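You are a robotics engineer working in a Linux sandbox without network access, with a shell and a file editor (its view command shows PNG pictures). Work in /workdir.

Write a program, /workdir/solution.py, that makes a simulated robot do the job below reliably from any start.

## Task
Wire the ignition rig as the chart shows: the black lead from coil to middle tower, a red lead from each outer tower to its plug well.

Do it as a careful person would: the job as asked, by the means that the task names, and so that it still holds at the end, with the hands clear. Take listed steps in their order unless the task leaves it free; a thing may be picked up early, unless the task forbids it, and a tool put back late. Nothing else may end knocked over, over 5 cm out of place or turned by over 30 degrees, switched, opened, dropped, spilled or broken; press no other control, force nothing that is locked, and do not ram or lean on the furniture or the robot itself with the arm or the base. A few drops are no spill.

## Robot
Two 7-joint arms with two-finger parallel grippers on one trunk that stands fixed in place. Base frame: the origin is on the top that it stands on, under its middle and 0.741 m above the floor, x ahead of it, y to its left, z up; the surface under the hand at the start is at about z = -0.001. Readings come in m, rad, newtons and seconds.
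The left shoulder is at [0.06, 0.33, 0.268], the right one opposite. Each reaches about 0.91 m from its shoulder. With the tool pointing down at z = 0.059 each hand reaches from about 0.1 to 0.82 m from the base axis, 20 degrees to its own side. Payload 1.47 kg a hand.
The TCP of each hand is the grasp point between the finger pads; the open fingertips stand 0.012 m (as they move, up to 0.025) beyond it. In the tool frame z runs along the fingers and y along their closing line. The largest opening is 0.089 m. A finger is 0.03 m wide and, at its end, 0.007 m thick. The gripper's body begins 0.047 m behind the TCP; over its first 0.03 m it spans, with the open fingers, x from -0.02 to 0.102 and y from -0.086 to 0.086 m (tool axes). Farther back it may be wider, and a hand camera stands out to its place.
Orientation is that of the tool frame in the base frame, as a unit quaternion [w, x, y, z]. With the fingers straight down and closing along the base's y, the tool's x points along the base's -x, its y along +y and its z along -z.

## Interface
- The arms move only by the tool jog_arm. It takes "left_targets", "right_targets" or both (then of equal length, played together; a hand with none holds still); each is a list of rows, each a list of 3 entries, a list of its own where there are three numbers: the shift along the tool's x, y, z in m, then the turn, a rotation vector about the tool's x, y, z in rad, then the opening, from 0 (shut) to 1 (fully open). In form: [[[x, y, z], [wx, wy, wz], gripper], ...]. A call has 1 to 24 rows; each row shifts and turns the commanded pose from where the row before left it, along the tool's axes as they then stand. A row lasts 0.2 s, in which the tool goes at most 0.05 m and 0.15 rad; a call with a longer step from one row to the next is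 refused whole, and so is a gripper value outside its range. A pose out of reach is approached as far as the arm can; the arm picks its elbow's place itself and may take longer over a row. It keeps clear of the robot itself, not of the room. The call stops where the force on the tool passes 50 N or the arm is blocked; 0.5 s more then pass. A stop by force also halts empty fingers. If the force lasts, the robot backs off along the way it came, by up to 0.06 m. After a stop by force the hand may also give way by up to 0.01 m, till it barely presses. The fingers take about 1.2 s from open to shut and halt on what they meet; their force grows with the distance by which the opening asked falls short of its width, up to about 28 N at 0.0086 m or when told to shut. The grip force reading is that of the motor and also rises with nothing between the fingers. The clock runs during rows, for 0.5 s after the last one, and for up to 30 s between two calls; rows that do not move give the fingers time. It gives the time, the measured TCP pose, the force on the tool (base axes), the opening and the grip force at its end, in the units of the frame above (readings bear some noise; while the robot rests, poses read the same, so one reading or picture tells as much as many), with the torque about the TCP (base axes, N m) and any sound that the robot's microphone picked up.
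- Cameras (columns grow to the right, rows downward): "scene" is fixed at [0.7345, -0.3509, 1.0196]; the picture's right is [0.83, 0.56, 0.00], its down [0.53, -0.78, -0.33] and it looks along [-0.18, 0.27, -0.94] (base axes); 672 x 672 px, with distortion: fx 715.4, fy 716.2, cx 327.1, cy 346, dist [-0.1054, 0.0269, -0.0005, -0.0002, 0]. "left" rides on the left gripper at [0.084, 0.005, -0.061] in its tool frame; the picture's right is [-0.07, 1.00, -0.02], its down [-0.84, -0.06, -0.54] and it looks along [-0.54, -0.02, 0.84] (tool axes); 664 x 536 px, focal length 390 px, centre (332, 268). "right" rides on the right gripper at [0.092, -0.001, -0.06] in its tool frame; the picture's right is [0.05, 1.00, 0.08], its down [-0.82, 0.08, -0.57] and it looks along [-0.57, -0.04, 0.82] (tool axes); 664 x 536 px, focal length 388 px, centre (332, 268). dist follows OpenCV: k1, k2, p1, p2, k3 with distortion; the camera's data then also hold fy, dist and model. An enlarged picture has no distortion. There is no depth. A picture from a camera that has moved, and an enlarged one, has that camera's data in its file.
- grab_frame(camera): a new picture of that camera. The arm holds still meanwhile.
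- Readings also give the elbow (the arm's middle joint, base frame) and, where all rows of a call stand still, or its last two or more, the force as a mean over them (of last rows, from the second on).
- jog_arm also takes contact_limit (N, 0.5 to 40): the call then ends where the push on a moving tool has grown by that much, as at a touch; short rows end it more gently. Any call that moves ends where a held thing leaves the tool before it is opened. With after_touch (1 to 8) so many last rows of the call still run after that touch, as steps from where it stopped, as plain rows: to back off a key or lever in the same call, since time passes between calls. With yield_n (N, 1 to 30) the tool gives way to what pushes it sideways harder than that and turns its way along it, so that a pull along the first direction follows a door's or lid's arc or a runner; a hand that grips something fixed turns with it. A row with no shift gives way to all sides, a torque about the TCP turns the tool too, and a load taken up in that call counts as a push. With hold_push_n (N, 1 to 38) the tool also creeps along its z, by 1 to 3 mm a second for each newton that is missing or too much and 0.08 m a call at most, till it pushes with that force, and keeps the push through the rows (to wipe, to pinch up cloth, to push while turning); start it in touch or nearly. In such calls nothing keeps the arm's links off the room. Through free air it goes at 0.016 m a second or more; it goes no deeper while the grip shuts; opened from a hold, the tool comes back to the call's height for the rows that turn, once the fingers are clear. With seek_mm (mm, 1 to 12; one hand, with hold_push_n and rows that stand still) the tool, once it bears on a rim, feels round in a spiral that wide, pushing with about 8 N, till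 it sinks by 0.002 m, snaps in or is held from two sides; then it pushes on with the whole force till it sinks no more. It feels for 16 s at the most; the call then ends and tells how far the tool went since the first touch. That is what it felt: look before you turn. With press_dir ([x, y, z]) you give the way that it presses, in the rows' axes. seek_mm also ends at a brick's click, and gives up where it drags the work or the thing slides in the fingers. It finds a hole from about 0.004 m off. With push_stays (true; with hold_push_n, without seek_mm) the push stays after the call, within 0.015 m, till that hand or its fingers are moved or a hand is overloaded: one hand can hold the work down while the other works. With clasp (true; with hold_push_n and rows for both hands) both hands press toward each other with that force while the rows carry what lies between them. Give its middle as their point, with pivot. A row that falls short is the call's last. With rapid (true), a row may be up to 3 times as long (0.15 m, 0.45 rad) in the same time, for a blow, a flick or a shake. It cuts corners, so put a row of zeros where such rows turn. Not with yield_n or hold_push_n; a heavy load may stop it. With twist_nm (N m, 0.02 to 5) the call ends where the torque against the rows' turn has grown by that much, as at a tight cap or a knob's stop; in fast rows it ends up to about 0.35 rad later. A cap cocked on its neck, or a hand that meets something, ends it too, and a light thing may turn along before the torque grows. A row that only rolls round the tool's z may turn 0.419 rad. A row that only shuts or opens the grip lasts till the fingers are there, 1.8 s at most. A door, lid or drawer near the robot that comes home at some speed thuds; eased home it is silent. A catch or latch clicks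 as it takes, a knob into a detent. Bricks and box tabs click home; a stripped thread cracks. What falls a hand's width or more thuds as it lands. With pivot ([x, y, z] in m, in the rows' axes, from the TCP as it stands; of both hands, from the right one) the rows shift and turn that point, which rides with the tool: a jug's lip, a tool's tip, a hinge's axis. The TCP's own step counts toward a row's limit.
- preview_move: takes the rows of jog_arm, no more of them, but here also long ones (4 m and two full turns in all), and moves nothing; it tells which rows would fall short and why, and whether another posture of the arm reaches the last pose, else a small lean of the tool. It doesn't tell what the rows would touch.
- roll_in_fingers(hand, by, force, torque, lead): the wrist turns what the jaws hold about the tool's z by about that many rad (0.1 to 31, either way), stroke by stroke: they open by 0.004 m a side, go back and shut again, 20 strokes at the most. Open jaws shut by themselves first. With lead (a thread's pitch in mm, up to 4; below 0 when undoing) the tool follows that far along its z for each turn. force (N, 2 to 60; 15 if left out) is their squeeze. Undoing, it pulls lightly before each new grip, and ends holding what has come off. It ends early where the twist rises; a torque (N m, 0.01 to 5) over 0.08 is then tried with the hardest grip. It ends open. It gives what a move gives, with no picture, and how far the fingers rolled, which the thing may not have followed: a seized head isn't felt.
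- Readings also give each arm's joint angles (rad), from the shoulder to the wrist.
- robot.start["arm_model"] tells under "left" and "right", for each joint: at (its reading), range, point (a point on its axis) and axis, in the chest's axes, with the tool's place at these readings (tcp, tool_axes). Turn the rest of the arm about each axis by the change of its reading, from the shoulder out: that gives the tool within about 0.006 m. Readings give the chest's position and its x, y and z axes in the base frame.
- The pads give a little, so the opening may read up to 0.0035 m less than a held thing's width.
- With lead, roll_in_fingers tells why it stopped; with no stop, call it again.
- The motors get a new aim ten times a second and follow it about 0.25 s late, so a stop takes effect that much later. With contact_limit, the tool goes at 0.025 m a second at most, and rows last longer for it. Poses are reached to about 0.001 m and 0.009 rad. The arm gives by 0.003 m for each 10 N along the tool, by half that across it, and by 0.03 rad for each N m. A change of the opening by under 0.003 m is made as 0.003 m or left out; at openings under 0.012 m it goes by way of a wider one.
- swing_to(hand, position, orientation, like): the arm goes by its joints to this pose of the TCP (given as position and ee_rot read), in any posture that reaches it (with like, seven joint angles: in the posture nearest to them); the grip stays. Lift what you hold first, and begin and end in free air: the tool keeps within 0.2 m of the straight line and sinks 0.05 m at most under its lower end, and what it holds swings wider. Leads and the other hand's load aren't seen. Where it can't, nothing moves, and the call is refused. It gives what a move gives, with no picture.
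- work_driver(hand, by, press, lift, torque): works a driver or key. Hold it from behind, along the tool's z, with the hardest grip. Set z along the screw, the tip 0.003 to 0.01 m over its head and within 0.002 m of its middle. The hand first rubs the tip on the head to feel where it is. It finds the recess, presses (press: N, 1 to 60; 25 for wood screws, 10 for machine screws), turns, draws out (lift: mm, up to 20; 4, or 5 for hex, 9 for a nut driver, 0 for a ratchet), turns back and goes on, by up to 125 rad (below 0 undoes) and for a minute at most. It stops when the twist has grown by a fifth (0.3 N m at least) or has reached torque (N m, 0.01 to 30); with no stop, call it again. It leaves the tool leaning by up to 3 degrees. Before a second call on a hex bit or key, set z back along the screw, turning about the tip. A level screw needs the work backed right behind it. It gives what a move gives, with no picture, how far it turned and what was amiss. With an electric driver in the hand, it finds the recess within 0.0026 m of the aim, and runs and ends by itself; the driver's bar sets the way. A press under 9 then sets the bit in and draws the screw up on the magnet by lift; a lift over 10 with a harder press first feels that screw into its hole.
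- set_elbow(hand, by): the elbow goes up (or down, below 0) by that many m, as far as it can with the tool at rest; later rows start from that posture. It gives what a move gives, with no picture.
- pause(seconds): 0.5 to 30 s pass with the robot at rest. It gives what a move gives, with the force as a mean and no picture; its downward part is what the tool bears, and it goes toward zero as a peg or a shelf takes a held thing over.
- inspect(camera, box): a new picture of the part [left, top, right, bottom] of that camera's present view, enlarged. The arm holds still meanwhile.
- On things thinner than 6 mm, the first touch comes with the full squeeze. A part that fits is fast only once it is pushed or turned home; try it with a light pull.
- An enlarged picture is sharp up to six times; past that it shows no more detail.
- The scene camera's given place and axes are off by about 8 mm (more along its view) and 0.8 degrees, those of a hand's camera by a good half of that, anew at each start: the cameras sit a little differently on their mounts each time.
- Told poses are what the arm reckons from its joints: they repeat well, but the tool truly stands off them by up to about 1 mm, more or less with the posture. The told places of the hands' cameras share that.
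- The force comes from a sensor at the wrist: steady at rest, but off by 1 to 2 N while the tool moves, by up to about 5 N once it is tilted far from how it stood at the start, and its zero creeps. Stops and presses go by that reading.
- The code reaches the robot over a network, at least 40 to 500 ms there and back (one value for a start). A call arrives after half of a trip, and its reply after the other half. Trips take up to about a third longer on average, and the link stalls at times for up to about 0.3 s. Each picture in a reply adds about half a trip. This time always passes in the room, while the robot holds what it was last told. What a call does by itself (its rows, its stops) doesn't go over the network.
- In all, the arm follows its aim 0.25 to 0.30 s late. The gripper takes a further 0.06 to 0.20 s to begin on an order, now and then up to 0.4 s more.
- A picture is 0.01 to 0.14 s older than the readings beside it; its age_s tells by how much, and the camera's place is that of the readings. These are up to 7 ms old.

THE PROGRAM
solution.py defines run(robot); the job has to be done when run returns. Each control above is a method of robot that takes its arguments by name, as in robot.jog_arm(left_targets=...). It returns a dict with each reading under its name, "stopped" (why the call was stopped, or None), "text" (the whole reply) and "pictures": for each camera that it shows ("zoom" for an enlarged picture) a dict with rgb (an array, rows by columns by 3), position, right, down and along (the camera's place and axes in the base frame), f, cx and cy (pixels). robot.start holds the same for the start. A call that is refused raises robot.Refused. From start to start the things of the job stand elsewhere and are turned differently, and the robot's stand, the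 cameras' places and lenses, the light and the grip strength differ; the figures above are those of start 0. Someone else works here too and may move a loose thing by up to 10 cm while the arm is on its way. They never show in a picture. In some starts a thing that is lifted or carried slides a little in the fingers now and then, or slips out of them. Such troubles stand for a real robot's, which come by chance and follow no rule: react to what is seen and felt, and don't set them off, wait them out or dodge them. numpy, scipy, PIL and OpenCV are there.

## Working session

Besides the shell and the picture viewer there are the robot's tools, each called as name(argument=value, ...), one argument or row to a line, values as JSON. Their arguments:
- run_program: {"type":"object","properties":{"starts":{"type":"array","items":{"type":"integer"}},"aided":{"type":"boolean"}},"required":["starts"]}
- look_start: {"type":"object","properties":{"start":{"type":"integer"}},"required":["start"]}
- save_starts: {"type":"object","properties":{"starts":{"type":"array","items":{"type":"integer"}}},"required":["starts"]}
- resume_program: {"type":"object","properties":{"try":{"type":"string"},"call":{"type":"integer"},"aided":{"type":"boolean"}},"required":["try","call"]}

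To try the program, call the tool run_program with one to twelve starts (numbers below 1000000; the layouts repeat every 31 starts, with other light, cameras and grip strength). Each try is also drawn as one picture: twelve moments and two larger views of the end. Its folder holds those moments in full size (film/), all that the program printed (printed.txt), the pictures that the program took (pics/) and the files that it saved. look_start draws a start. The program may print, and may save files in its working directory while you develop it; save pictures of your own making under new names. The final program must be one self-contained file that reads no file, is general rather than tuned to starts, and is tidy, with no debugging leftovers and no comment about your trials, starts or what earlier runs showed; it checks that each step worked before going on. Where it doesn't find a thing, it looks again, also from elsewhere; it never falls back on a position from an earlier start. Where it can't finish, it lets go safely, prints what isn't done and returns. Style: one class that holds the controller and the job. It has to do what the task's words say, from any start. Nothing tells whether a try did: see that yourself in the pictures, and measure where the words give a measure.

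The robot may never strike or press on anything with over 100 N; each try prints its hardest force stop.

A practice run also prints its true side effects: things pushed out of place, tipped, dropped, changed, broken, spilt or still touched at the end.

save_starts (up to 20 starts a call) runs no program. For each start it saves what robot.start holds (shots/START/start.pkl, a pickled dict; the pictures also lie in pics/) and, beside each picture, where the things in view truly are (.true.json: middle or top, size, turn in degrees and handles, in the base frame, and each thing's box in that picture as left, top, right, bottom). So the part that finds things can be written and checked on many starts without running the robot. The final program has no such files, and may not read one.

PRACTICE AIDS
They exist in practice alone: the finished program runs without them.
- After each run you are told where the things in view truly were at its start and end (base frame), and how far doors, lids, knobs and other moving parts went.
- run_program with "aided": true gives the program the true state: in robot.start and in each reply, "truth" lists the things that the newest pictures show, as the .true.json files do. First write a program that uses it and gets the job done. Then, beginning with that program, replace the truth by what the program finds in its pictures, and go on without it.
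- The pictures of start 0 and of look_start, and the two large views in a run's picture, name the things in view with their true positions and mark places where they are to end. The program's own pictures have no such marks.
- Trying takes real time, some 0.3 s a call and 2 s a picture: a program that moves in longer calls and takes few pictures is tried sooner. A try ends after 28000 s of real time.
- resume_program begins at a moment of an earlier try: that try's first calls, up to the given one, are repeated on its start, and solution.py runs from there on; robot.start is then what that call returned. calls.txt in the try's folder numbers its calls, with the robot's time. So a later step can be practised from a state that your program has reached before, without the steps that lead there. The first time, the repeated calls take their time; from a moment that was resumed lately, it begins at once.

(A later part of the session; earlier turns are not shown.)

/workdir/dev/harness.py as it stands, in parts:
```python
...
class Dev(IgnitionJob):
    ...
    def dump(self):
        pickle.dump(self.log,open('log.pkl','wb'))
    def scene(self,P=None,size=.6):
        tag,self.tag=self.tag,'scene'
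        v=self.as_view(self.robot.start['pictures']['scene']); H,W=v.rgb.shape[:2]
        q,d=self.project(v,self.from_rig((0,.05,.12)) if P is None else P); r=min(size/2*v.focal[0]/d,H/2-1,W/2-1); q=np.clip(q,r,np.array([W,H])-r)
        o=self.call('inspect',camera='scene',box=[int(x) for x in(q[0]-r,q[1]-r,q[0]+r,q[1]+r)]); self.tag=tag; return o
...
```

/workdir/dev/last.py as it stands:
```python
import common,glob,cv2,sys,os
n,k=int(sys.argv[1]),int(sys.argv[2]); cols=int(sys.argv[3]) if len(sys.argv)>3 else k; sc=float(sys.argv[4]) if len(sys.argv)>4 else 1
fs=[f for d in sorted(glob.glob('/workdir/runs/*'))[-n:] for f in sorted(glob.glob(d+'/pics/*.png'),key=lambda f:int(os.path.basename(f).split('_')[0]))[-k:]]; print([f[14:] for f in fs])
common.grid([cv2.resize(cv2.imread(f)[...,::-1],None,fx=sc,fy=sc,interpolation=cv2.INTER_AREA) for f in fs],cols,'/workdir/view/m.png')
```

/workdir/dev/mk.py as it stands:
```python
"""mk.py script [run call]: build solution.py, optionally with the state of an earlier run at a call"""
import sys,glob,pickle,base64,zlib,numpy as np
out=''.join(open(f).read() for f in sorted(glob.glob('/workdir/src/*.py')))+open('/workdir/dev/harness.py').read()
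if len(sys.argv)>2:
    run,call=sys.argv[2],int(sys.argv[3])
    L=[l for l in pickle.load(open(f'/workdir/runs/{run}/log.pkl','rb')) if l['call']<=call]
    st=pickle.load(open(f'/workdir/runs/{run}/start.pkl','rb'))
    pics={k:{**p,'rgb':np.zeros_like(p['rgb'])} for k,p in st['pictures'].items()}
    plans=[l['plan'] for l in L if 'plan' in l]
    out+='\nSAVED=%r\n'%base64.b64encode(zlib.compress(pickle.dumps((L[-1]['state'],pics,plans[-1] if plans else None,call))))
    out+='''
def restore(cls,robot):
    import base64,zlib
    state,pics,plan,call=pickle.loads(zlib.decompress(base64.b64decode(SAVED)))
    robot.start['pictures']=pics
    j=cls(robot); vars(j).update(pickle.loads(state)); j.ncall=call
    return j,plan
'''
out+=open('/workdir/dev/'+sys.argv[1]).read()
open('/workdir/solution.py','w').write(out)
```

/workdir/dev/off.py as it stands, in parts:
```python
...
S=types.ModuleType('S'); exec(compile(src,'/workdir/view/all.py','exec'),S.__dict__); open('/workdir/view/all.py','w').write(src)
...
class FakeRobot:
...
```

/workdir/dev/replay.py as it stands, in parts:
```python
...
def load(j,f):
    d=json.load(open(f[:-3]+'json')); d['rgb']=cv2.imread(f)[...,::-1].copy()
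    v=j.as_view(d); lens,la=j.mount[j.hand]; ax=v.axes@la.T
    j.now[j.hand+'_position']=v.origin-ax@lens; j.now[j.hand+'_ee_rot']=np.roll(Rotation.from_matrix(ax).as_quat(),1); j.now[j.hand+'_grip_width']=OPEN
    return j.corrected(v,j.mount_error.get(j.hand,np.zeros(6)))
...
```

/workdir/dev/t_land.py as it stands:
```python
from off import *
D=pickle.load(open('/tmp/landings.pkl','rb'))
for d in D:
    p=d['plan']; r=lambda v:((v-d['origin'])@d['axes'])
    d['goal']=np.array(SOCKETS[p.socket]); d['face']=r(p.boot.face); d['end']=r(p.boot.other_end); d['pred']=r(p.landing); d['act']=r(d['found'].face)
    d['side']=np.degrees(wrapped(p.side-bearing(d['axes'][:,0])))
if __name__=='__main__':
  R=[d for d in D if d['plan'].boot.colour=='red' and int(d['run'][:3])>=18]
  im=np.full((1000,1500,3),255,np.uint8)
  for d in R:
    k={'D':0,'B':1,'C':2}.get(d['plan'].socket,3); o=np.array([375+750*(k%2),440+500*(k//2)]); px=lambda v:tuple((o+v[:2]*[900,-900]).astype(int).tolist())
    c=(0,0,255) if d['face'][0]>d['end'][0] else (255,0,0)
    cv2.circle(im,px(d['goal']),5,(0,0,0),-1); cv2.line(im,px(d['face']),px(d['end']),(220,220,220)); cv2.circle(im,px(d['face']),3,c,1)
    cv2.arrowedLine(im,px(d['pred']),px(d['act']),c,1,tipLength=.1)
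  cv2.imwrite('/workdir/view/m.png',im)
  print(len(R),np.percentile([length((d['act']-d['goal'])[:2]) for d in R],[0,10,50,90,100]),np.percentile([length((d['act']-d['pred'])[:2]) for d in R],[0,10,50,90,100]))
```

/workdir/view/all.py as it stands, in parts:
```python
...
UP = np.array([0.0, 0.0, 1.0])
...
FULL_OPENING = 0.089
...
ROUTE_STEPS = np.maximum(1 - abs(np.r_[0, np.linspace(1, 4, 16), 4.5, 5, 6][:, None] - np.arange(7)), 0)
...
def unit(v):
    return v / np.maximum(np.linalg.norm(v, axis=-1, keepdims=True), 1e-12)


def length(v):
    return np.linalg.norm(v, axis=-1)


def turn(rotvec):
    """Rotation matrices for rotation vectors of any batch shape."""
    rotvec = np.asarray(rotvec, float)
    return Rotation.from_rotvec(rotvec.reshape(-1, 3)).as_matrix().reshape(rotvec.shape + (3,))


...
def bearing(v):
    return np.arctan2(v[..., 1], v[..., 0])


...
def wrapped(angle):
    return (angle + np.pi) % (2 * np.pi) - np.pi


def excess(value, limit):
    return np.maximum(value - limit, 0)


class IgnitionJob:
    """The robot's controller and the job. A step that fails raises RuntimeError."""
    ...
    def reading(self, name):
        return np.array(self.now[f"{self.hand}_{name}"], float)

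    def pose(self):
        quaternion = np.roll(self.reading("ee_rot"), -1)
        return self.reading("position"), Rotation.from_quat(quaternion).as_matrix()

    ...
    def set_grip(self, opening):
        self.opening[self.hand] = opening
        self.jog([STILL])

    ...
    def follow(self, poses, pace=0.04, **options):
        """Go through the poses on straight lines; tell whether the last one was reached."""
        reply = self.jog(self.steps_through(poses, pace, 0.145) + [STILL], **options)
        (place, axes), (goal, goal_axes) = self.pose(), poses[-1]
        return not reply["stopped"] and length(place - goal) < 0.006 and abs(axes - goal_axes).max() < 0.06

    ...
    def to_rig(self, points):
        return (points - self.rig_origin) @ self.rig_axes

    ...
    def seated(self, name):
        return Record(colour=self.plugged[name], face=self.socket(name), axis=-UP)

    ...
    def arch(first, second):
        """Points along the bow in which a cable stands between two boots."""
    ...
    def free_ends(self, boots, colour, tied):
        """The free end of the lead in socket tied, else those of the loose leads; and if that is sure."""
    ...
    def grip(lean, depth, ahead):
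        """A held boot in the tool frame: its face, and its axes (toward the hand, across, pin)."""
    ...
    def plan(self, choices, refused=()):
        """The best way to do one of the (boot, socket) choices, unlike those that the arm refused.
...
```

View /workdir/view/m.png

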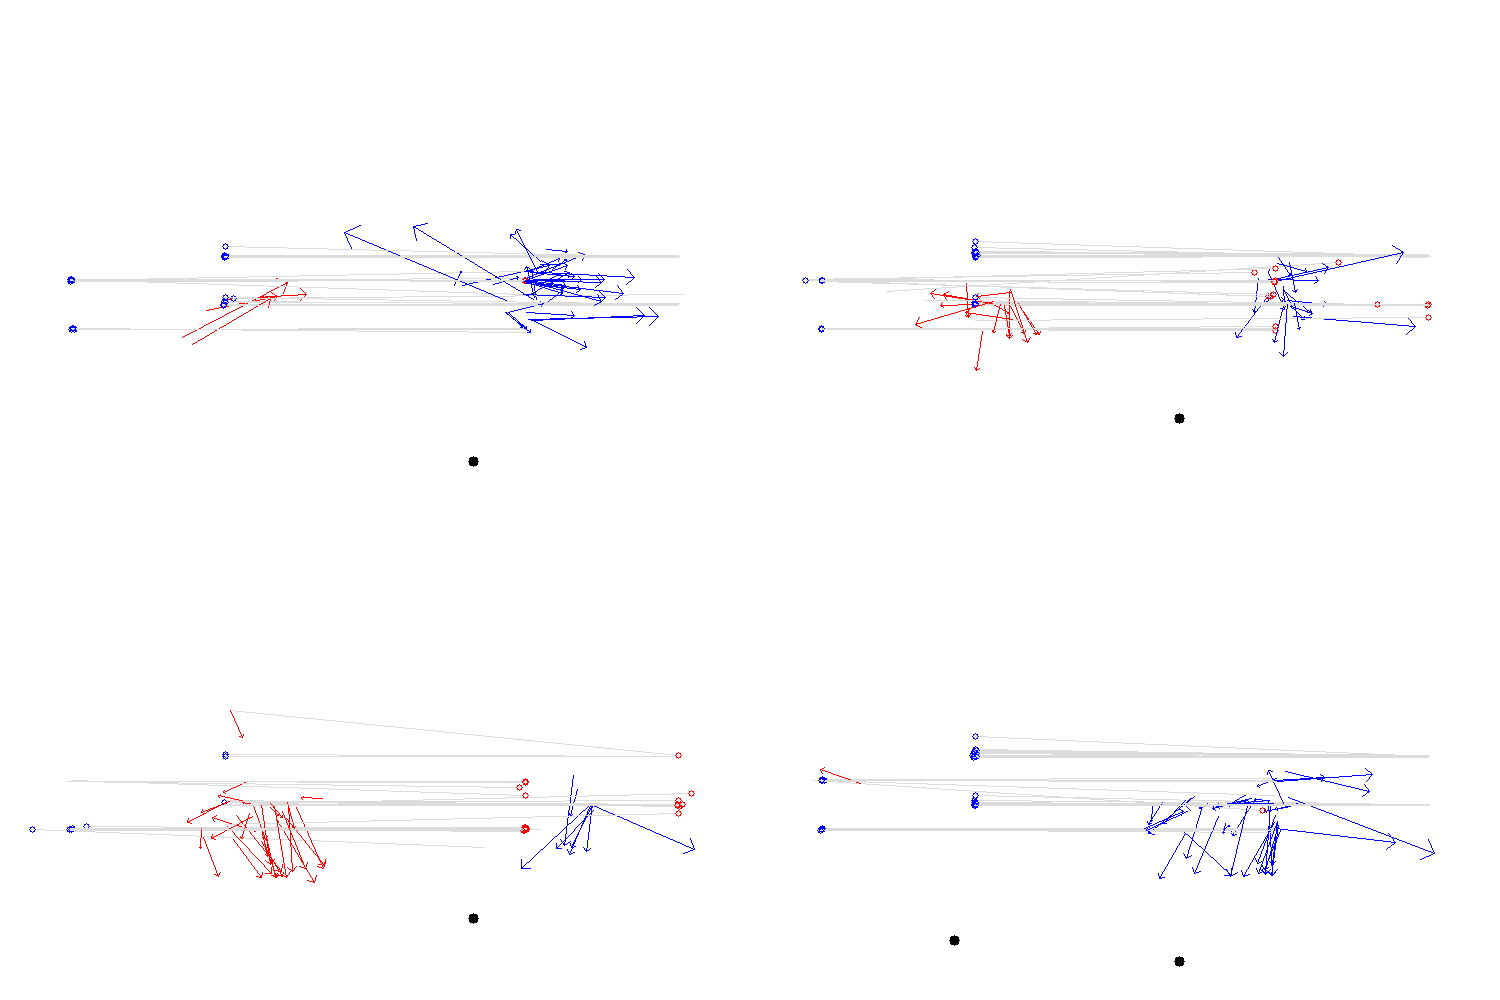

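```bash
cd /workdir/dev && cat > t_land2.py <<'EOF'
from t_land import *
from scipy.optimize import differential_evolution
R=[d for d in D if d['plan'].boot.colour=='red' and len(d['plan'].places)==len(ROUTE_STEPS) and d['plan'].boot.axis[2]>-.2]
F=[];SW=[];AX=[]
for d in R:
    p=d['plan']; f=p.places+p.axes@p.grip.face; ax=(p.axes@p.grip.axes)[:,:,2]
    F.append((f-d['origin'])@d['axes']); AX.append(ax@d['axes']); t=np.arccos(np.clip(-ax[:,2],-1,1)); SW.append(1-t/t[0])
F,SW,AX=map(np.array,(F,SW,AX)); E=np.array([d['end'] for d in R]); A=np.array([d['act'] for d in R])
def model(x,F=F,SW=SW,E=E):
    a,b,c,dd,e=x; spans=.424+.088-e-dd*SW; end=E
    for face,span,sw in zip(F.transpose(1,0,2),spans.T,SW.T):
        gap=(face-end)*[1,1,0]; most=np.sqrt(np.maximum(span**2-(face-end)[:,2]**2,.01))
        kept=np.clip(length(gap),np.minimum(a+b*excess(c,sw),most),most); end=end+gap-unit(gap)*kept[:,None]
    return end
err=lambda x:length((model(x)-A)[:,:2])
if __name__=='__main__':
    print(len(R),np.percentile(err([.17,.45,.7,.12,0]),[10,50,75,90,97,100]))
    r=differential_evolution(lambda x:(err(x)**1.5).mean(),[(.05,.3),(0,1),(.2,1),(0,.25),(0,.1)],seed=0,maxiter=60)
    print(r.x,np.percentile(err(r.x),[10,50,75,90,97,100]))
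    M=model(r.x)
    for k in np.argsort(-err(r.x))[:12]:
        d=R[k]; print(d['run'],d['plan'].socket,'face',d['face'][:2],'end',d['end'][:2],'pred',M[k,:2],'act',A[k],'side %.0f'%d['side'],'zmax %.2f'%F[k,:,2].max(),'mingap %.2f'%length((F[k]-E[k])[:,:2]).min())
    zm=F[:,:,2].max(1); e=err(r.x)
    for lo,hi in((0,.14),(.14,.15),(.15,.16),(.16,.17),(.17,.3)): m=(zm>=lo)&(zm<hi); print(lo,m.sum(),np.percentile(e[m],[50,90,100]) if m.any() else '')
    g=length((F[:,-1]-E)[:,:2])
    for lo,hi in((0,.17),(.17,.2),(.2,.25),(.25,.3),(.3,.35),(.35,.7)): m=(g>=lo)&(g<hi); print('gap',lo,m.sum(),np.percentile(e[m],[50,90,100]) if m.any() else '')
EOF
OMP_NUM_THREADS=1 python t_land2.py
```

```text
199 [0.02  0.048 0.072 0.105 0.144 0.198]
[0.065 1.    0.696 0.141 0.   ] [0.016 0.038 0.058 0.077 0.11  0.184]
018_start13 A face [-0.166  0.161] end [0.338 0.15 ] pred [0.25  0.154] act [0.066 0.15  0.008] side 135 zmax 0.14 mingap 0.33
028_start208 D face [-0.168  0.203] end [0.337 0.203] pred [0.126 0.148] act [-0.034  0.231  0.007] side -62 zmax 0.15 mingap 0.32
016_start10 D face [-0.166  0.204] end [0.337 0.203] pred [0.15  0.156] act [0.    0.246 0.006] side -76 zmax 0.18 mingap 0.32
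021_start71 D face [-0.166  0.204] end [0.337 0.204] pred [0.152 0.151] act [0.043 0.238 0.008] side -77 zmax 0.16 mingap 0.32
018_start15 D face [0.167 0.177] end [-0.337  0.178] pred [-0.197  0.096] act [-0.097  0.175  0.015] side -108 zmax 0.17 mingap 0.33
016_start7 D face [0.167 0.177] end [-0.337  0.176] pred [-0.139  0.151] act [-0.043  0.21   0.015] side -88 zmax 0.19 mingap 0.47
016_start20 A face [-0.168  0.16 ] end [0.336 0.151] pred [0.252 0.16 ] act [0.343 0.099 0.013] side 137 zmax 0.15 mingap 0.33
028_start100 D face [0.167 0.177] end [-0.337  0.177] pred [-0.191  0.079] act [-0.116  0.157  0.014] side -85 zmax 0.17 mingap 0.30
016_start8 A face [-0.311  0.134] end [0.192 0.13 ] pred [0.202 0.132] act [0.302 0.141 0.014] side 135 zmax 0.16 mingap 0.20
018_start23 A face [-0.167  0.151] end [0.338 0.151] pred [0.267 0.156] act [0.344 0.097 0.012] side 135 zmax 0.16 mingap 0.33
016_start6 A face [-0.167  0.149] end [0.337 0.149] pred [0.209 0.151] act [0.116 0.176 0.008] side 135 zmax 0.14 mingap 0.33
018_start13 D face [0.167 0.177] end [-0.337  0.177] pred [-0.161  0.127] act [-0.076  0.162  0.015] side -111 zmax 0.20 mingap 0.37
0 27 [0.035 0.076 0.184]
0.14 27 [0.038 0.056 0.059]
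0.15 48 [0.037 0.079 0.18 ]
0.16 76 [0.037 0.071 0.139]
0.17 21 [0.06  0.113 0.175]
gap 0 16 [0.039 0.078 0.084]
gap 0.17 8 [0.042 0.058 0.065]
gap 0.2 22 [0.033 0.07  0.1  ]
gap 0.25 18 [0.03  0.054 0.075]
gap 0.3 54 [0.04  0.096 0.184]
gap 0.35 81 [0.044 0.075 0.127]
```

```bash
cd /workdir/dev && cat > t_330.py <<'EOF'
from off import *
def job330():
    j=S.IgnitionJob(FakeRobot(pickle.load(open('/workdir/shots/330/start.pkl','rb')))); j.hand='left'
    j.rig_origin=np.array([.573,.308,.007]); j.rig_axes=turn(np.radians(180.4)*UP)
    j.plugged={'middle':'black','coil':'black','D':'red','2':'red'}
    j.arches={'middle':j.arch(j.seated('middle'),j.seated('coil')),'D':j.arch(j.seated('2'),j.seated('D'))}
    M=[((.899,.187),1),((.419,.183),-1),((.73,.159),1),((.25,.155),-1),((.9,.133),1),((.42,.129),-1)]
    B=[Record(colour='red',face=np.array([x+.012*s,y,.0155]),axis=np.array([s,0.,0]),body=.9,pin=.8,tied=None,crook=np.inf,urgency=0) for (x,y),s in M]
    B,_=j.free_ends(B,'red',None)
    return j,B
def tell(j,p):
    f=p.places+p.axes@p.grip.face
    print(j.to_rig(p.boot.face)[:2],p.socket,'c%.1f'%p.cost,'side%.0f'%np.degrees(wrapped(p.side-bearing(j.rig_axes[:,0]))),'lean%.0f'%np.degrees(p.draft[1]),'land',j.to_rig(p.landing)[:2],'way',j.to_rig(p.draft[7:10]),p.draft[10:12],j.to_rig(p.draft[12:15]),p.draft[15:17],flush=True)
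if __name__=='__main__':
    j,B=job330()
    for k in range(int(sys.argv[1]),int(sys.argv[2])):
        j.random=np.random.default_rng(k)
        for ch in (B,[B[2]],[B[3]]): tell(j,j.plan([(b,'1') for b in ch]))
EOF
(OMP_NUM_THREADS=1 python t_330.py 0 2 > /tmp/a.txt &  OMP_NUM_THREADS=1 python t_330.py 2 4 > /tmp/b.txt; wait); cat /tmp/a.txt /tmp/b.txt; grep -h "PLAN 1 " ../runs/0{21,27,28,37}_*/say.txt | cut -d']' -f2- | head -60
```

```text
[-0.168  0.15 ] 1 c10.0 side69 lean54 land [0.174 0.12 ] way [-0.133  0.116  0.103] [0.502 0.386] [-0.133  0.049  0.105] [1.    0.856]
[-0.168  0.15 ] 1 c9.8 side70 lean57 land [0.171 0.127] way [-0.146  0.165  0.103] [0.181 0.193] [-0.142  0.147  0.103] [0.529 0.762]
[0.336 0.151] 1 c10.7 side61 lean50 land [-0.294  0.152] way [0.182 0.167 0.127] [0.032 0.11 ] [-0.036  0.136  0.103] [0.566 0.316]
[-0.168  0.15 ] 1 c9.8 side73 lean55 land [0.168 0.137] way [-0.151  0.212  0.103] [0.394 0.548] [-0.154  0.144  0.12 ] [0.667 0.903]
[-0.168  0.15 ] 1 c9.8 side73 lean55 land [0.17 0.13] way [-0.108  0.175  0.103] [0.555 0.659] [-0.159  0.099  0.118] [0.848 0.931]
[0.336 0.151] 1 c10.6 side65 lean60 land [-0.301  0.152] way [0.174 0.21  0.117] [0.231 0.   ] [-0.106  0.144  0.107] [0.883 0.213]
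[-0.168  0.15 ] 1 c9.9 side73 lean55 land [0.173 0.122] way [-0.146  0.141  0.103] [0.372 0.252] [-0.112  0.108  0.117] [0.649 0.646]
[-0.168  0.15 ] 1 c9.7 side74 lean56 land [0.172 0.126] way [-0.109  0.184  0.114] [0.492 0.317] [-0.121  0.106  0.126] [0.753 0.754]
[0.336 0.151] 1 c10.8 side63 lean57 land [-0.292  0.159] way [0.115 0.18  0.123] [0.521 0.683] [-0.055  0.116  0.103] [0.544 1.   ]
[-0.168  0.15 ] 1 c10.0 side71 lean55 land [0.173 0.123] way [-0.074  0.138  0.115] [0.525 0.308] [-0.117  0.127  0.106] [0.589 0.945]
[-0.168  0.15 ] 1 c9.7 side74 lean59 land [0.169 0.134] way [-0.14   0.216  0.104] [0.21  0.364] [-0.135  0.189  0.103] [0.623 0.986]
[0.336 0.151] 1 c10.7 side65 lean57 land [-0.304  0.148] way [0.146 0.193 0.103] [0.393 0.363] [-0.101  0.154  0.156] [0.944 0.645]
 PLAN 1 [-336, 123, 9] c6.0 g60/7.0/4 r0 side107 [61, 124]
 PLAN 1 [-166, 226, 8] c4.9 g43/10.2/3 r-15 side120 [31, 148]
 PLAN 1 [-165, 207, 9] c6.1 g60/6.9/4 r-1 side101 [144, 155]
 PLAN 1 [-167, 149, 7] c10.3 g58/5.5/3 r0 side78 [167, 138]
 PLAN 1 [337, 150, 8] c11.0 g58/6.0/3 r-0 side63 [-297, 150]
 PLAN 1 [-167, 203, 8] c9.3 g57/5.8/3 r0 side79 [160, 155]
 PLAN 1 [-337, 123, 8] c6.5 g60/7.0/4 r0 side99 [67, 119]
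 PLAN 1 [-168, 149, 8] c9.6 g57/5.9/4 r0 side79 [166, 130]
 PLAN 1 [-336, 177, 9] c5.4 g60/7.0/4 r-0 side109 [77, 160]
 PLAN 1 [-167, 204, 8] c6.5 g60/6.5/4 r0 side109 [135, 162]
 PLAN 1 [-337, 123, 9] c8.5 g60/7.0/4 r0 side76 [108, 121]
 PLAN 1 [-168, 204, 8] c8.5 g60/7.0/4 r0 side81 [159, 157]
 PLAN 1 [-170, 205, 9] c8.8 g60/6.8/4 r1 side83 [160, 155]
 PLAN 1 [-337, 123, 7] c6.4 g57/6.6/4 r-0 side105 [21, 124]
 PLAN 1 [-166, 153, 9] c6.3 g60/7.0/4 r0 side102 [104, 137]
 PLAN 1 [-165, 204, 9] c6.1 g58/6.3/4 r-1 side109 [92, 152]
 PLAN 1 [-168, 203, 8] c10.1 g60/6.0/4 r0 side74 [162, 150]
 PLAN 1 [-168, 203, 8] c10.7 g48/6.6/4 r0 side72 [162, 151]
 PLAN 1 [-167, 150, 8] c10.1 g54/6.0/3 r0 side79 [170, 121]
 PLAN 1 [-338, 122, 8] c9.2 g57/5.7/4 r1 side81 [111, 130]
 PLAN 1 [152, 144, 16] c8.6 g27/13.3/4 r0 side64 [-294, 174]
 PLAN 1 [-338, 178, 7] c6.6 g60/6.3/4 r0 side102 [69, 143]
 PLAN 1 [-165, 211, 8] c6.3 g60/6.7/4 r0 side106 [137, 154]
 PLAN 1 [-167, 149, 8] c10.1 g57/6.5/4 r0 side76 [168, 136]
 PLAN 1 [-167, 149, 8] c10.1 g53/6.5/4 r0 side75 [169, 132]
 PLAN 1 [-167, 210, 8] c6.5 g26/7.0/4 r0 side115 [136, 155]
 PLAN 1 [-167, 156, 7] c6.6 g60/5.7/4 r0 side114 [55, 152]
 PLAN 1 [-337, 177, 7] c6.5 g60/5.0/4 r0 side115 [68, 155]
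 PLAN 1 [-166, 212, 8] c6.4 g59/6.8/4 r-0 side102 [141, 157]
 PLAN 1 [-166, 150, 8] c10.6 g55/7.0/4 r0 side67 [171, 127]
 PLAN 1 [-166, 150, 8] c10.6 g55/6.1/4 r-3 side73 [170, 131]
 PLAN 1 [-167, 150, 8] c9.9 g57/6.8/4 r0 side75 [173, 122]
```

```bash
cd /workdir/dev && cat > t_alpha.py <<'EOF'
from off import *
import collections
A=collections.defaultdict(list); PL=[]
for d in sorted(glob.glob('/workdir/runs/0[23]*/log.pkl')):
    if int(d.split('/')[3][:3])<21: continue
    for l in pickle.load(open(d,'rb')):
        if l.get('kind')=='plug':
            p=l['plan']; f=p.places+p.axes@p.grip.face
            anchor=np.linspace(p.boot.other_end,p.landing,len(f))
            u=unit((anchor-f)*[1,1,0]); a=np.degrees(np.arcsin(abs((p.axes[:,:,1]*u).sum(1))))
            A[p.socket,bool(p.boot.tied)].append(a); PL.append((d.split('/')[3],l))
for k in sorted(A): a=np.array(A[k]); print(k,len(a),np.median(a,0)[::3].round(),a.max(0)[::3].round())
pickle.dump(PL,open('/tmp/plugs.pkl','wb'))
EOF
python t_alpha.py; grep -h -B1 "CARRY FAILED" ../runs/0{16,18,19,20,21,27,28,37}_*/say.txt | grep -v '^--' | cut -c1-230 | head -60
```

```text
('1', False) 25 [ 0. 10. 27. 57. 75. 82. 75.] [10. 25. 64. 84. 90. 90. 90.]
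('2', True) 25 [47. 52. 36. 31. 39. 60. 69.] [82. 77. 88. 89. 86. 84. 90.]
('3', True) 25 [64. 69. 59. 49. 62. 71. 86.] [87. 88. 89. 89. 88. 82. 90.]
('4', True) 25 [51. 57. 65. 66. 67. 69. 87.] [88. 84. 88. 84. 84. 76. 90.]
('A', True) 25 [51. 58. 63. 64. 59. 51. 40.] [86. 83. 89. 83. 87. 60. 45.]
('B', False) 25 [ 1. 10. 25. 37. 49. 68. 85.] [ 9. 29. 73. 80. 87. 89. 90.]
('C', False) 25 [ 1.  7. 19. 47. 73. 85. 76.] [ 6. 36. 90. 77. 90. 90. 87.]
('D', False) 33 [ 0.  5. 10. 16. 18. 12. 24.] [ 8. 38. 89. 88. 86. 78. 85.]
('coil', False) 2 [ 0. 22. 54. 61. 54. 14.  4.] [ 0. 33. 82. 78. 64. 19.  4.]
('coil', True) 30 [42. 49. 57. 62. 66. 80. 74.] [49. 62. 89. 89. 89. 90. 89.]
('middle', False) 32 [ 0. 29. 72. 77. 74. 52. 46.] [12. 39. 90. 90. 89. 61. 54.]
('middle', True) 2 [28. 40. 53. 57. 63. 67. 87.] [36. 44. 69. 75. 81. 74. 89.]
[187 t=309 r=690 c=62] jog_arm STOP stopped in row 6 (right hand): the held thing left the tool; the commanded pose is now the measured one | heard thud F [-0.4 -0.3 -0.3] at [-253, 131, 122]
[187 t=309 r=690 c=62] CARRY FAILED 0.0 dq 1.20
[257 t=493 r=1195 c=80] jog_arm STOP stopped in row 10 (right hand): the held thing left the tool; the commanded pose is now the measured one | heard thud F [ 1.6 -0.5 -0.6] at [-268, 158, 130]
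[257 t=493 r=1195 c=80] CARRY FAILED 0.0 dq 1.53
[349 t=590 r=1458 c=117] jog_arm STOP stopped in row 4 (right hand): the held thing left the tool; the commanded pose is now the measured one | heard None F [ 0.5  0.1 -0.3] at [-161, 151, 82]
[349 t=590 r=1458 c=117] CARRY FAILED 0.0 dq 1.64
[610 t=1236 r=2105 c=314] jog_arm STOP stopped in row 7 (left hand): the force on the tool changed by as much as was asked; the commanded pose now li | heard None F [-1.8  0.5  2. ] at [260, 144, 49]
[616 t=1246 r=2139 c=314] CARRY FAILED 0.0168 dq 0.97
[52 t=80 r=140 c=16] jog_arm STOP stopped in row 6 (right hand): the held thing left the tool; the commanded pose is now the measured one | heard None F [ 0.4 -0.3  0.3] at [146, 121, 83]
[52 t=80 r=140 c=16] CARRY FAILED 0.0 dq 1.11
[210 t=398 r=924 c=89] jog_arm STOP stopped in row 17 (right hand): the held thing left the tool; the commanded pose is now the measured one | heard None F [ 0.2 -0.9  0. ] at [-64, 66, 139]
[210 t=398 r=924 c=89] CARRY FAILED 0.0 dq 0.20
[47 t=80 r=111 c=19] jog_arm STOP stopped in row 17 (right hand): the held thing left the tool; the commanded pose is now the measured one | heard thud F [1.4 0.4 0.9] at [100, -29, 186]
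[47 t=80 r=111 c=19] CARRY FAILED 0.0 dq 0.13
[330 t=604 r=1036 c=106] jog_arm STOP stopped in row 7 (right hand): the held thing left the tool; the commanded pose is now the measured one | heard None F [-0.9 -0.4  0.1] at [-257, 132, 92]
[330 t=604 r=1036 c=106] CARRY FAILED 0.0 dq 1.56
[371 t=604 r=1207 c=120] jog_arm STOP stopped in row 10 (right hand): the held thing left the tool; the commanded pose is now the measured one | heard None F [ 0.2  0.5 -0.3] at [122, 126, 135]
[371 t=604 r=1207 c=120] CARRY FAILED 0.0 dq 1.17
[340 t=592 r=1126 c=112] jog_arm STOP stopped in row 5 (left hand): the held thing left the tool; the commanded pose is now the measured one | heard None F [-0.3 -1.5 -0.2] at [353, 181, 120]
[340 t=592 r=1126 c=112] CARRY FAILED 0.0 dq 0.83
[178 t=279 r=533 c=50] jog_arm STOP stopped in row 6 (right hand): the held thing left the tool; the commanded pose is now the measured one | heard None F [-0.2 -0.1  0.7] at [-312, 185, 113]
[178 t=279 r=533 c=50] CARRY FAILED 0.0 dq 1.80
[227 t=424 r=753 c=77] jog_arm STOP stopped in row 10 (left hand): the held thing left the tool; the commanded pose is now the measured one | heard None F [ 0.4 -1.4  0.3] at [87, 125, 150]
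[227 t=424 r=753 c=77] CARRY FAILED 0.0 dq 0.61
[200 t=411 r=687 c=63] jog_arm STOP stopped in row 5 (left hand): the held thing left the tool; the commanded pose is now the measured one | heard None F [-0.7  0.3  0.3] at [-135, 178, 75]
[200 t=411 r=687 c=63] CARRY FAILED 0.0 dq 1.91
[92 t=185 r=262 c=28] confirm ('moved', [-0.2, -0.6, -0.5], '0.79/0.84', 't46') ('err', [-0.3, 1.0, -1.1], 47)
[98 t=202 r=288 c=28] CARRY FAILED 0.0 dq 0.15
[451 t=766 r=1302 c=158] jog_arm STOP stopped in row 7 (left hand): the held thing left the tool; the commanded pose is now the measured one | heard None F [1.  0.7 0.6] at [-42, 76, 124]
[451 t=766 r=1302 c=158] CARRY FAILED 0.0059 dq 0.22
[153 t=261 r=421 c=49] confirm ('moved', [0.4, -0.3, -0.2], '0.75/0.84', 't9') ('err', [-1.1, 0.5, 1.2], 9)
[159 t=274 r=448 c=49] CARRY FAILED 0.0055 dq 0.04
[201 t=370 r=591 c=59] jog_arm STOP stopped in row 8 (right hand): the held thing left the tool; the commanded pose is now the measured one | heard thud F [ 0.1 -0.4  0.1] at [-228, 153, 114]
[201 t=370 r=591 c=59] CARRY FAILED 0.0 dq 1.18
```

```bash
cd /workdir/dev && cat > run_rel.py <<'EOF'
def run(robot):
    s=robot.start; hand='left' if s['left_grip_width']<.08 else 'right'
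    pics={c:robot.grab_frame(camera=c)['pictures'][c] for c in('scene','left','right')}; s['pictures']=pics
    j=Dev(robot); j.hand=hand; anchor=np.array([.477,.231,.12])
    def z(tag): print(tag,j.reading('contact_force'),j.pose()[0],j.now.get('stopped')); j.scene(j.pose()[0],.3)
    j.set_grip(FULL_OPENING); p,R=j.pose()
    if s[hand+'_grip_width']<.003:
        for k in (1,2,3):
            j.follow([(p-.05*k*R[:,2],R)],pace=.005,contact_limit=4); z(k)
    else:
        a=wrapped(bearing(anchor-p)-bearing(R[:,2]))
        for k in (1,1.6):
            j.follow([(p,turn(k*a*UP)@R)],pace=.005); z(k)
        p,R=j.pose(); j.follow([(p-.05*R[:,2],R)],pace=.005,contact_limit=4); z(k)
EOF
python mk.py run_rel.py
```

```text
(no output)
```

resume_program(
  try="040_start333",
  call=83,
)

```text
start 333: the program ran to its end; ended at 174 s after 10 calls; force stops 0; side effects: ig coil lead is still touched; picture: runs/050_start333/film.png
truly, at the start (base frame, m): coil lead middle [0.551, 0.127, 0.012]; black lead boot middle [0.709, 0.108, 0.016], turned -94.0 degrees; black lead boot middle [0.392, 0.145, 0.016], turned 80.0 degrees; red plug lead middle [0.632, 0.09, 0.011]; red lead boot middle [0.87, 0.061, 0.016], turned 77.0 degrees; red lead boot middle [0.393, 0.118, 0.016], turned 72.0 degrees; red plug lead middle [0.46, 0.083, 0.011]; red lead boot middle [0.698, 0.054, 0.016], turned 64.0 degrees; red lead boot middle [0.221, 0.111, 0.016], turned -80.0 degrees; red plug lead middle [0.625, 0.036, 0.011]; red lead boot middle [0.864, 0.008, 0.016], turned 77.0 degrees; red lead boot middle [0.387, 0.064, 0.016], turned 72.0 degrees; red plug lead middle [0.453, 0.029, 0.011]; red lead boot middle [0.692, 0.001, 0.016], turned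 64.0 degrees; red lead boot middle [0.215, 0.057, 0.016], turned -80.0 degrees; ignition chart middle [0.518, -0.332, 0.131], turned 173.0 degrees
truly, at the end (base frame, m): coil lead middle [0.396, 0.227, 0.202]; black lead boot middle [0.274, 0.225, 0.13], turned -82.0 degrees; black lead boot middle [0.477, 0.232, 0.131], turned 94.0 degrees; red plug lead middle [0.632, 0.09, 0.011]; red lead boot middle [0.87, 0.061, 0.016], turned 76.0 degrees; red lead boot middle [0.393, 0.118, 0.016], turned -97.0 degrees; red plug lead middle [0.46, 0.083, 0.011]; red lead boot middle [0.698, 0.054, 0.016], turned 77.0 degrees; red lead boot middle [0.221, 0.111, 0.016], turned -88.0 degrees; red plug lead middle [0.625, 0.036, 0.011]; red lead boot middle [0.864, 0.008, 0.016], turned 79.0 degrees; red lead boot middle [0.387, 0.064, 0.016], turned 32.0 degrees; red plug lead middle [0.453, 0.029, 0.011]; red lead boot middle [0.692, 0.001, 0.016], turned 77.0 degrees; red lead boot middle [0.215, 0.057, 0.016], turned -88.0 degrees; ignition rig middle [0.562, 0.222, 0.063], turned 173.0 degrees
1 [0.2 0.1 0.4] [0.3578 0.232  0.1686] None
1.6 [0.3 0.1 0.2] [0.3581 0.2318 0.1687] None
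1.6 [0.4 0.3 0.2] [0.3546 0.2296 0.17  ] None
```

resume_program(
  try="040_start333",
  call=85,
)

```text
start 333: the program ran to its end; ended at 180 s after 10 calls; force stops 0; side effects: none; picture: runs/051_start333/film.png
truly, at the start (base frame, m): coil lead middle [0.551, 0.127, 0.012]; black lead boot middle [0.709, 0.108, 0.016], turned -94.0 degrees; black lead boot middle [0.392, 0.145, 0.016], turned 80.0 degrees; red plug lead middle [0.632, 0.09, 0.011]; red lead boot middle [0.87, 0.061, 0.016], turned 77.0 degrees; red lead boot middle [0.393, 0.118, 0.016], turned 72.0 degrees; red plug lead middle [0.46, 0.083, 0.011]; red lead boot middle [0.698, 0.054, 0.016], turned 64.0 degrees; red lead boot middle [0.221, 0.111, 0.016], turned -80.0 degrees; red plug lead middle [0.625, 0.036, 0.011]; red lead boot middle [0.864, 0.008, 0.016], turned 77.0 degrees; red lead boot middle [0.387, 0.064, 0.016], turned 72.0 degrees; red plug lead middle [0.453, 0.029, 0.011]; red lead boot middle [0.692, 0.001, 0.016], turned 64.0 degrees; red lead boot middle [0.215, 0.057, 0.016], turned -80.0 degrees; ignition chart middle [0.518, -0.332, 0.131], turned 173.0 degrees
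truly, at the end (base frame, m): coil lead middle [0.431, 0.153, 0.2]; black lead boot middle [0.364, 0.052, 0.126], turned 14.0 degrees; black lead boot middle [0.477, 0.231, 0.131], turned 93.0 degrees; red plug lead middle [0.632, 0.09, 0.011]; red lead boot middle [0.87, 0.061, 0.016], turned 33.0 degrees; red lead boot middle [0.393, 0.118, 0.016], turned 83.0 degrees; red plug lead middle [0.46, 0.083, 0.011]; red lead boot middle [0.698, 0.054, 0.016], turned 78.0 degrees; red lead boot middle [0.221, 0.111, 0.016], turned -89.0 degrees; red plug lead middle [0.625, 0.036, 0.011]; red lead boot middle [0.864, 0.008, 0.016], turned 80.0 degrees; red lead boot middle [0.387, 0.064, 0.016], turned -57.0 degrees; red plug lead middle [0.453, 0.029, 0.011]; red lead boot middle [0.692, 0.001, 0.016], turned 78.0 degrees; red lead boot middle [0.215, 0.057, 0.016], turned -90.0 degrees; ignition board middle [0.553, 0.15, 0.003], turned 173.0 degrees
1 [0.4 0.4 0.2] [0.3026 0.1578 0.2197] None
1.6 [0.3 0.1 0.2] [0.3034 0.1586 0.2198] None
1.6 [0.2 0.2 0. ] [0.2584 0.1545 0.2407] None
```

```bash
cd /workdir && cat src/*.py > solution.py; cd dev; python last.py 2 3 3 0.7
```

```text
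['050_start333/pics/113_zoom.png', '050_start333/pics/115_zoom.png', '050_start333/pics/118_zoom.png', '051_start333/pics/116_zoom.png', '051_start333/pics/118_zoom.png', '051_start333/pics/121_zoom.png']
```

View /workdir/view/m.png

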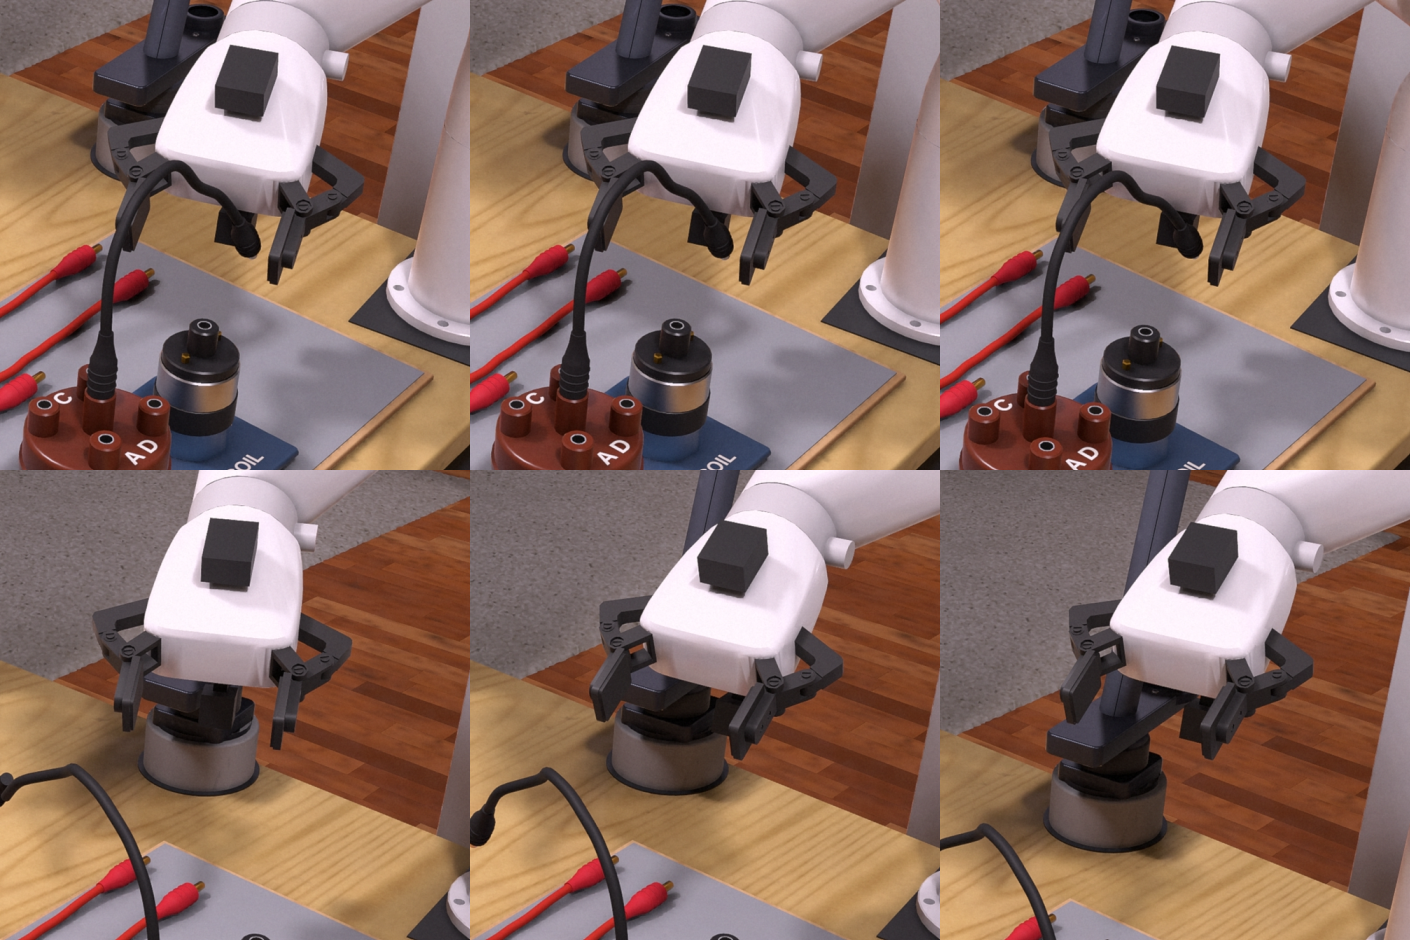

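```bash
cd /workdir/dev && cat ed.py; cat ../runs/050_start333/say.txt; cat > /tmp/fit.py <<'EOF'
import sys; sys.path.insert(0,'/workdir/dev')
from t_land2 import *
for x in ([.17,.45,.7,.12,0],[.17,.7,.7,.14,0],[.17,1,.6,.14,0],[.17,1,.7,.14,0],[.15,1.5,.6,.14,0],[.2,1,.6,.14,0],[.17,1,.6,.12,0]): print(x,np.percentile(err(x),[10,50,75,90,97,100]))
r=differential_evolution(lambda x:(err(x)**1.5).mean(),[(.05,.3),(0,3),(.2,1),(0,.25),(-.02,.1)],seed=0,maxiter=60); print(r.x,np.percentile(err(r.x),[10,50,75,90,97,100]))
EOF
OMP_NUM_THREADS=1 python /tmp/fit.py
```

```text
def sub(f,a,b):
    p='/workdir/'+(f if '/' in f else 'src/'+f); s=open(p).read(); assert s.count(a)==1,(f,a[:60],s.count(a)); open(p,'w').write(s.replace(a,b))
def meth(f,name,new):
    """replace a whole method"""
    import re
    p='/workdir/'+(f if '/' in f else 'src/'+f); s=open(p).read()
    m=re.search(r'(    @staticmethod\n)?    def '+name+r'\(.*?(?=\n    (def |@|# ---)|\Z)',s,re.S); assert m,name
    tail=s[m.end():]
    open(p,'w').write(s[:m.start()]+new.rstrip('\n')+('\n' if tail else '\n\n')+tail if new else s[:m.start()]+tail.lstrip('\n'))
[0.17, 0.45, 0.7, 0.12, 0] [0.02  0.048 0.072 0.105 0.144 0.198]
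[0.17, 0.7, 0.7, 0.14, 0] [0.016 0.038 0.061 0.079 0.109 0.181]
[0.17, 1, 0.6, 0.14, 0] [0.016 0.038 0.06  0.078 0.108 0.193]
[0.17, 1, 0.7, 0.14, 0] [0.018 0.04  0.062 0.085 0.129 0.23 ]
[0.15, 1.5, 0.6, 0.14, 0] [0.018 0.04  0.058 0.082 0.117 0.21 ]
[0.2, 1, 0.6, 0.14, 0] [0.016 0.04  0.064 0.08  0.115 0.198]
[0.17, 1, 0.6, 0.12, 0] [0.017 0.041 0.062 0.082 0.119 0.198]
[ 0.076  2.372  0.466  0.166 -0.02 ] [0.016 0.037 0.057 0.074 0.109 0.18 ]
```

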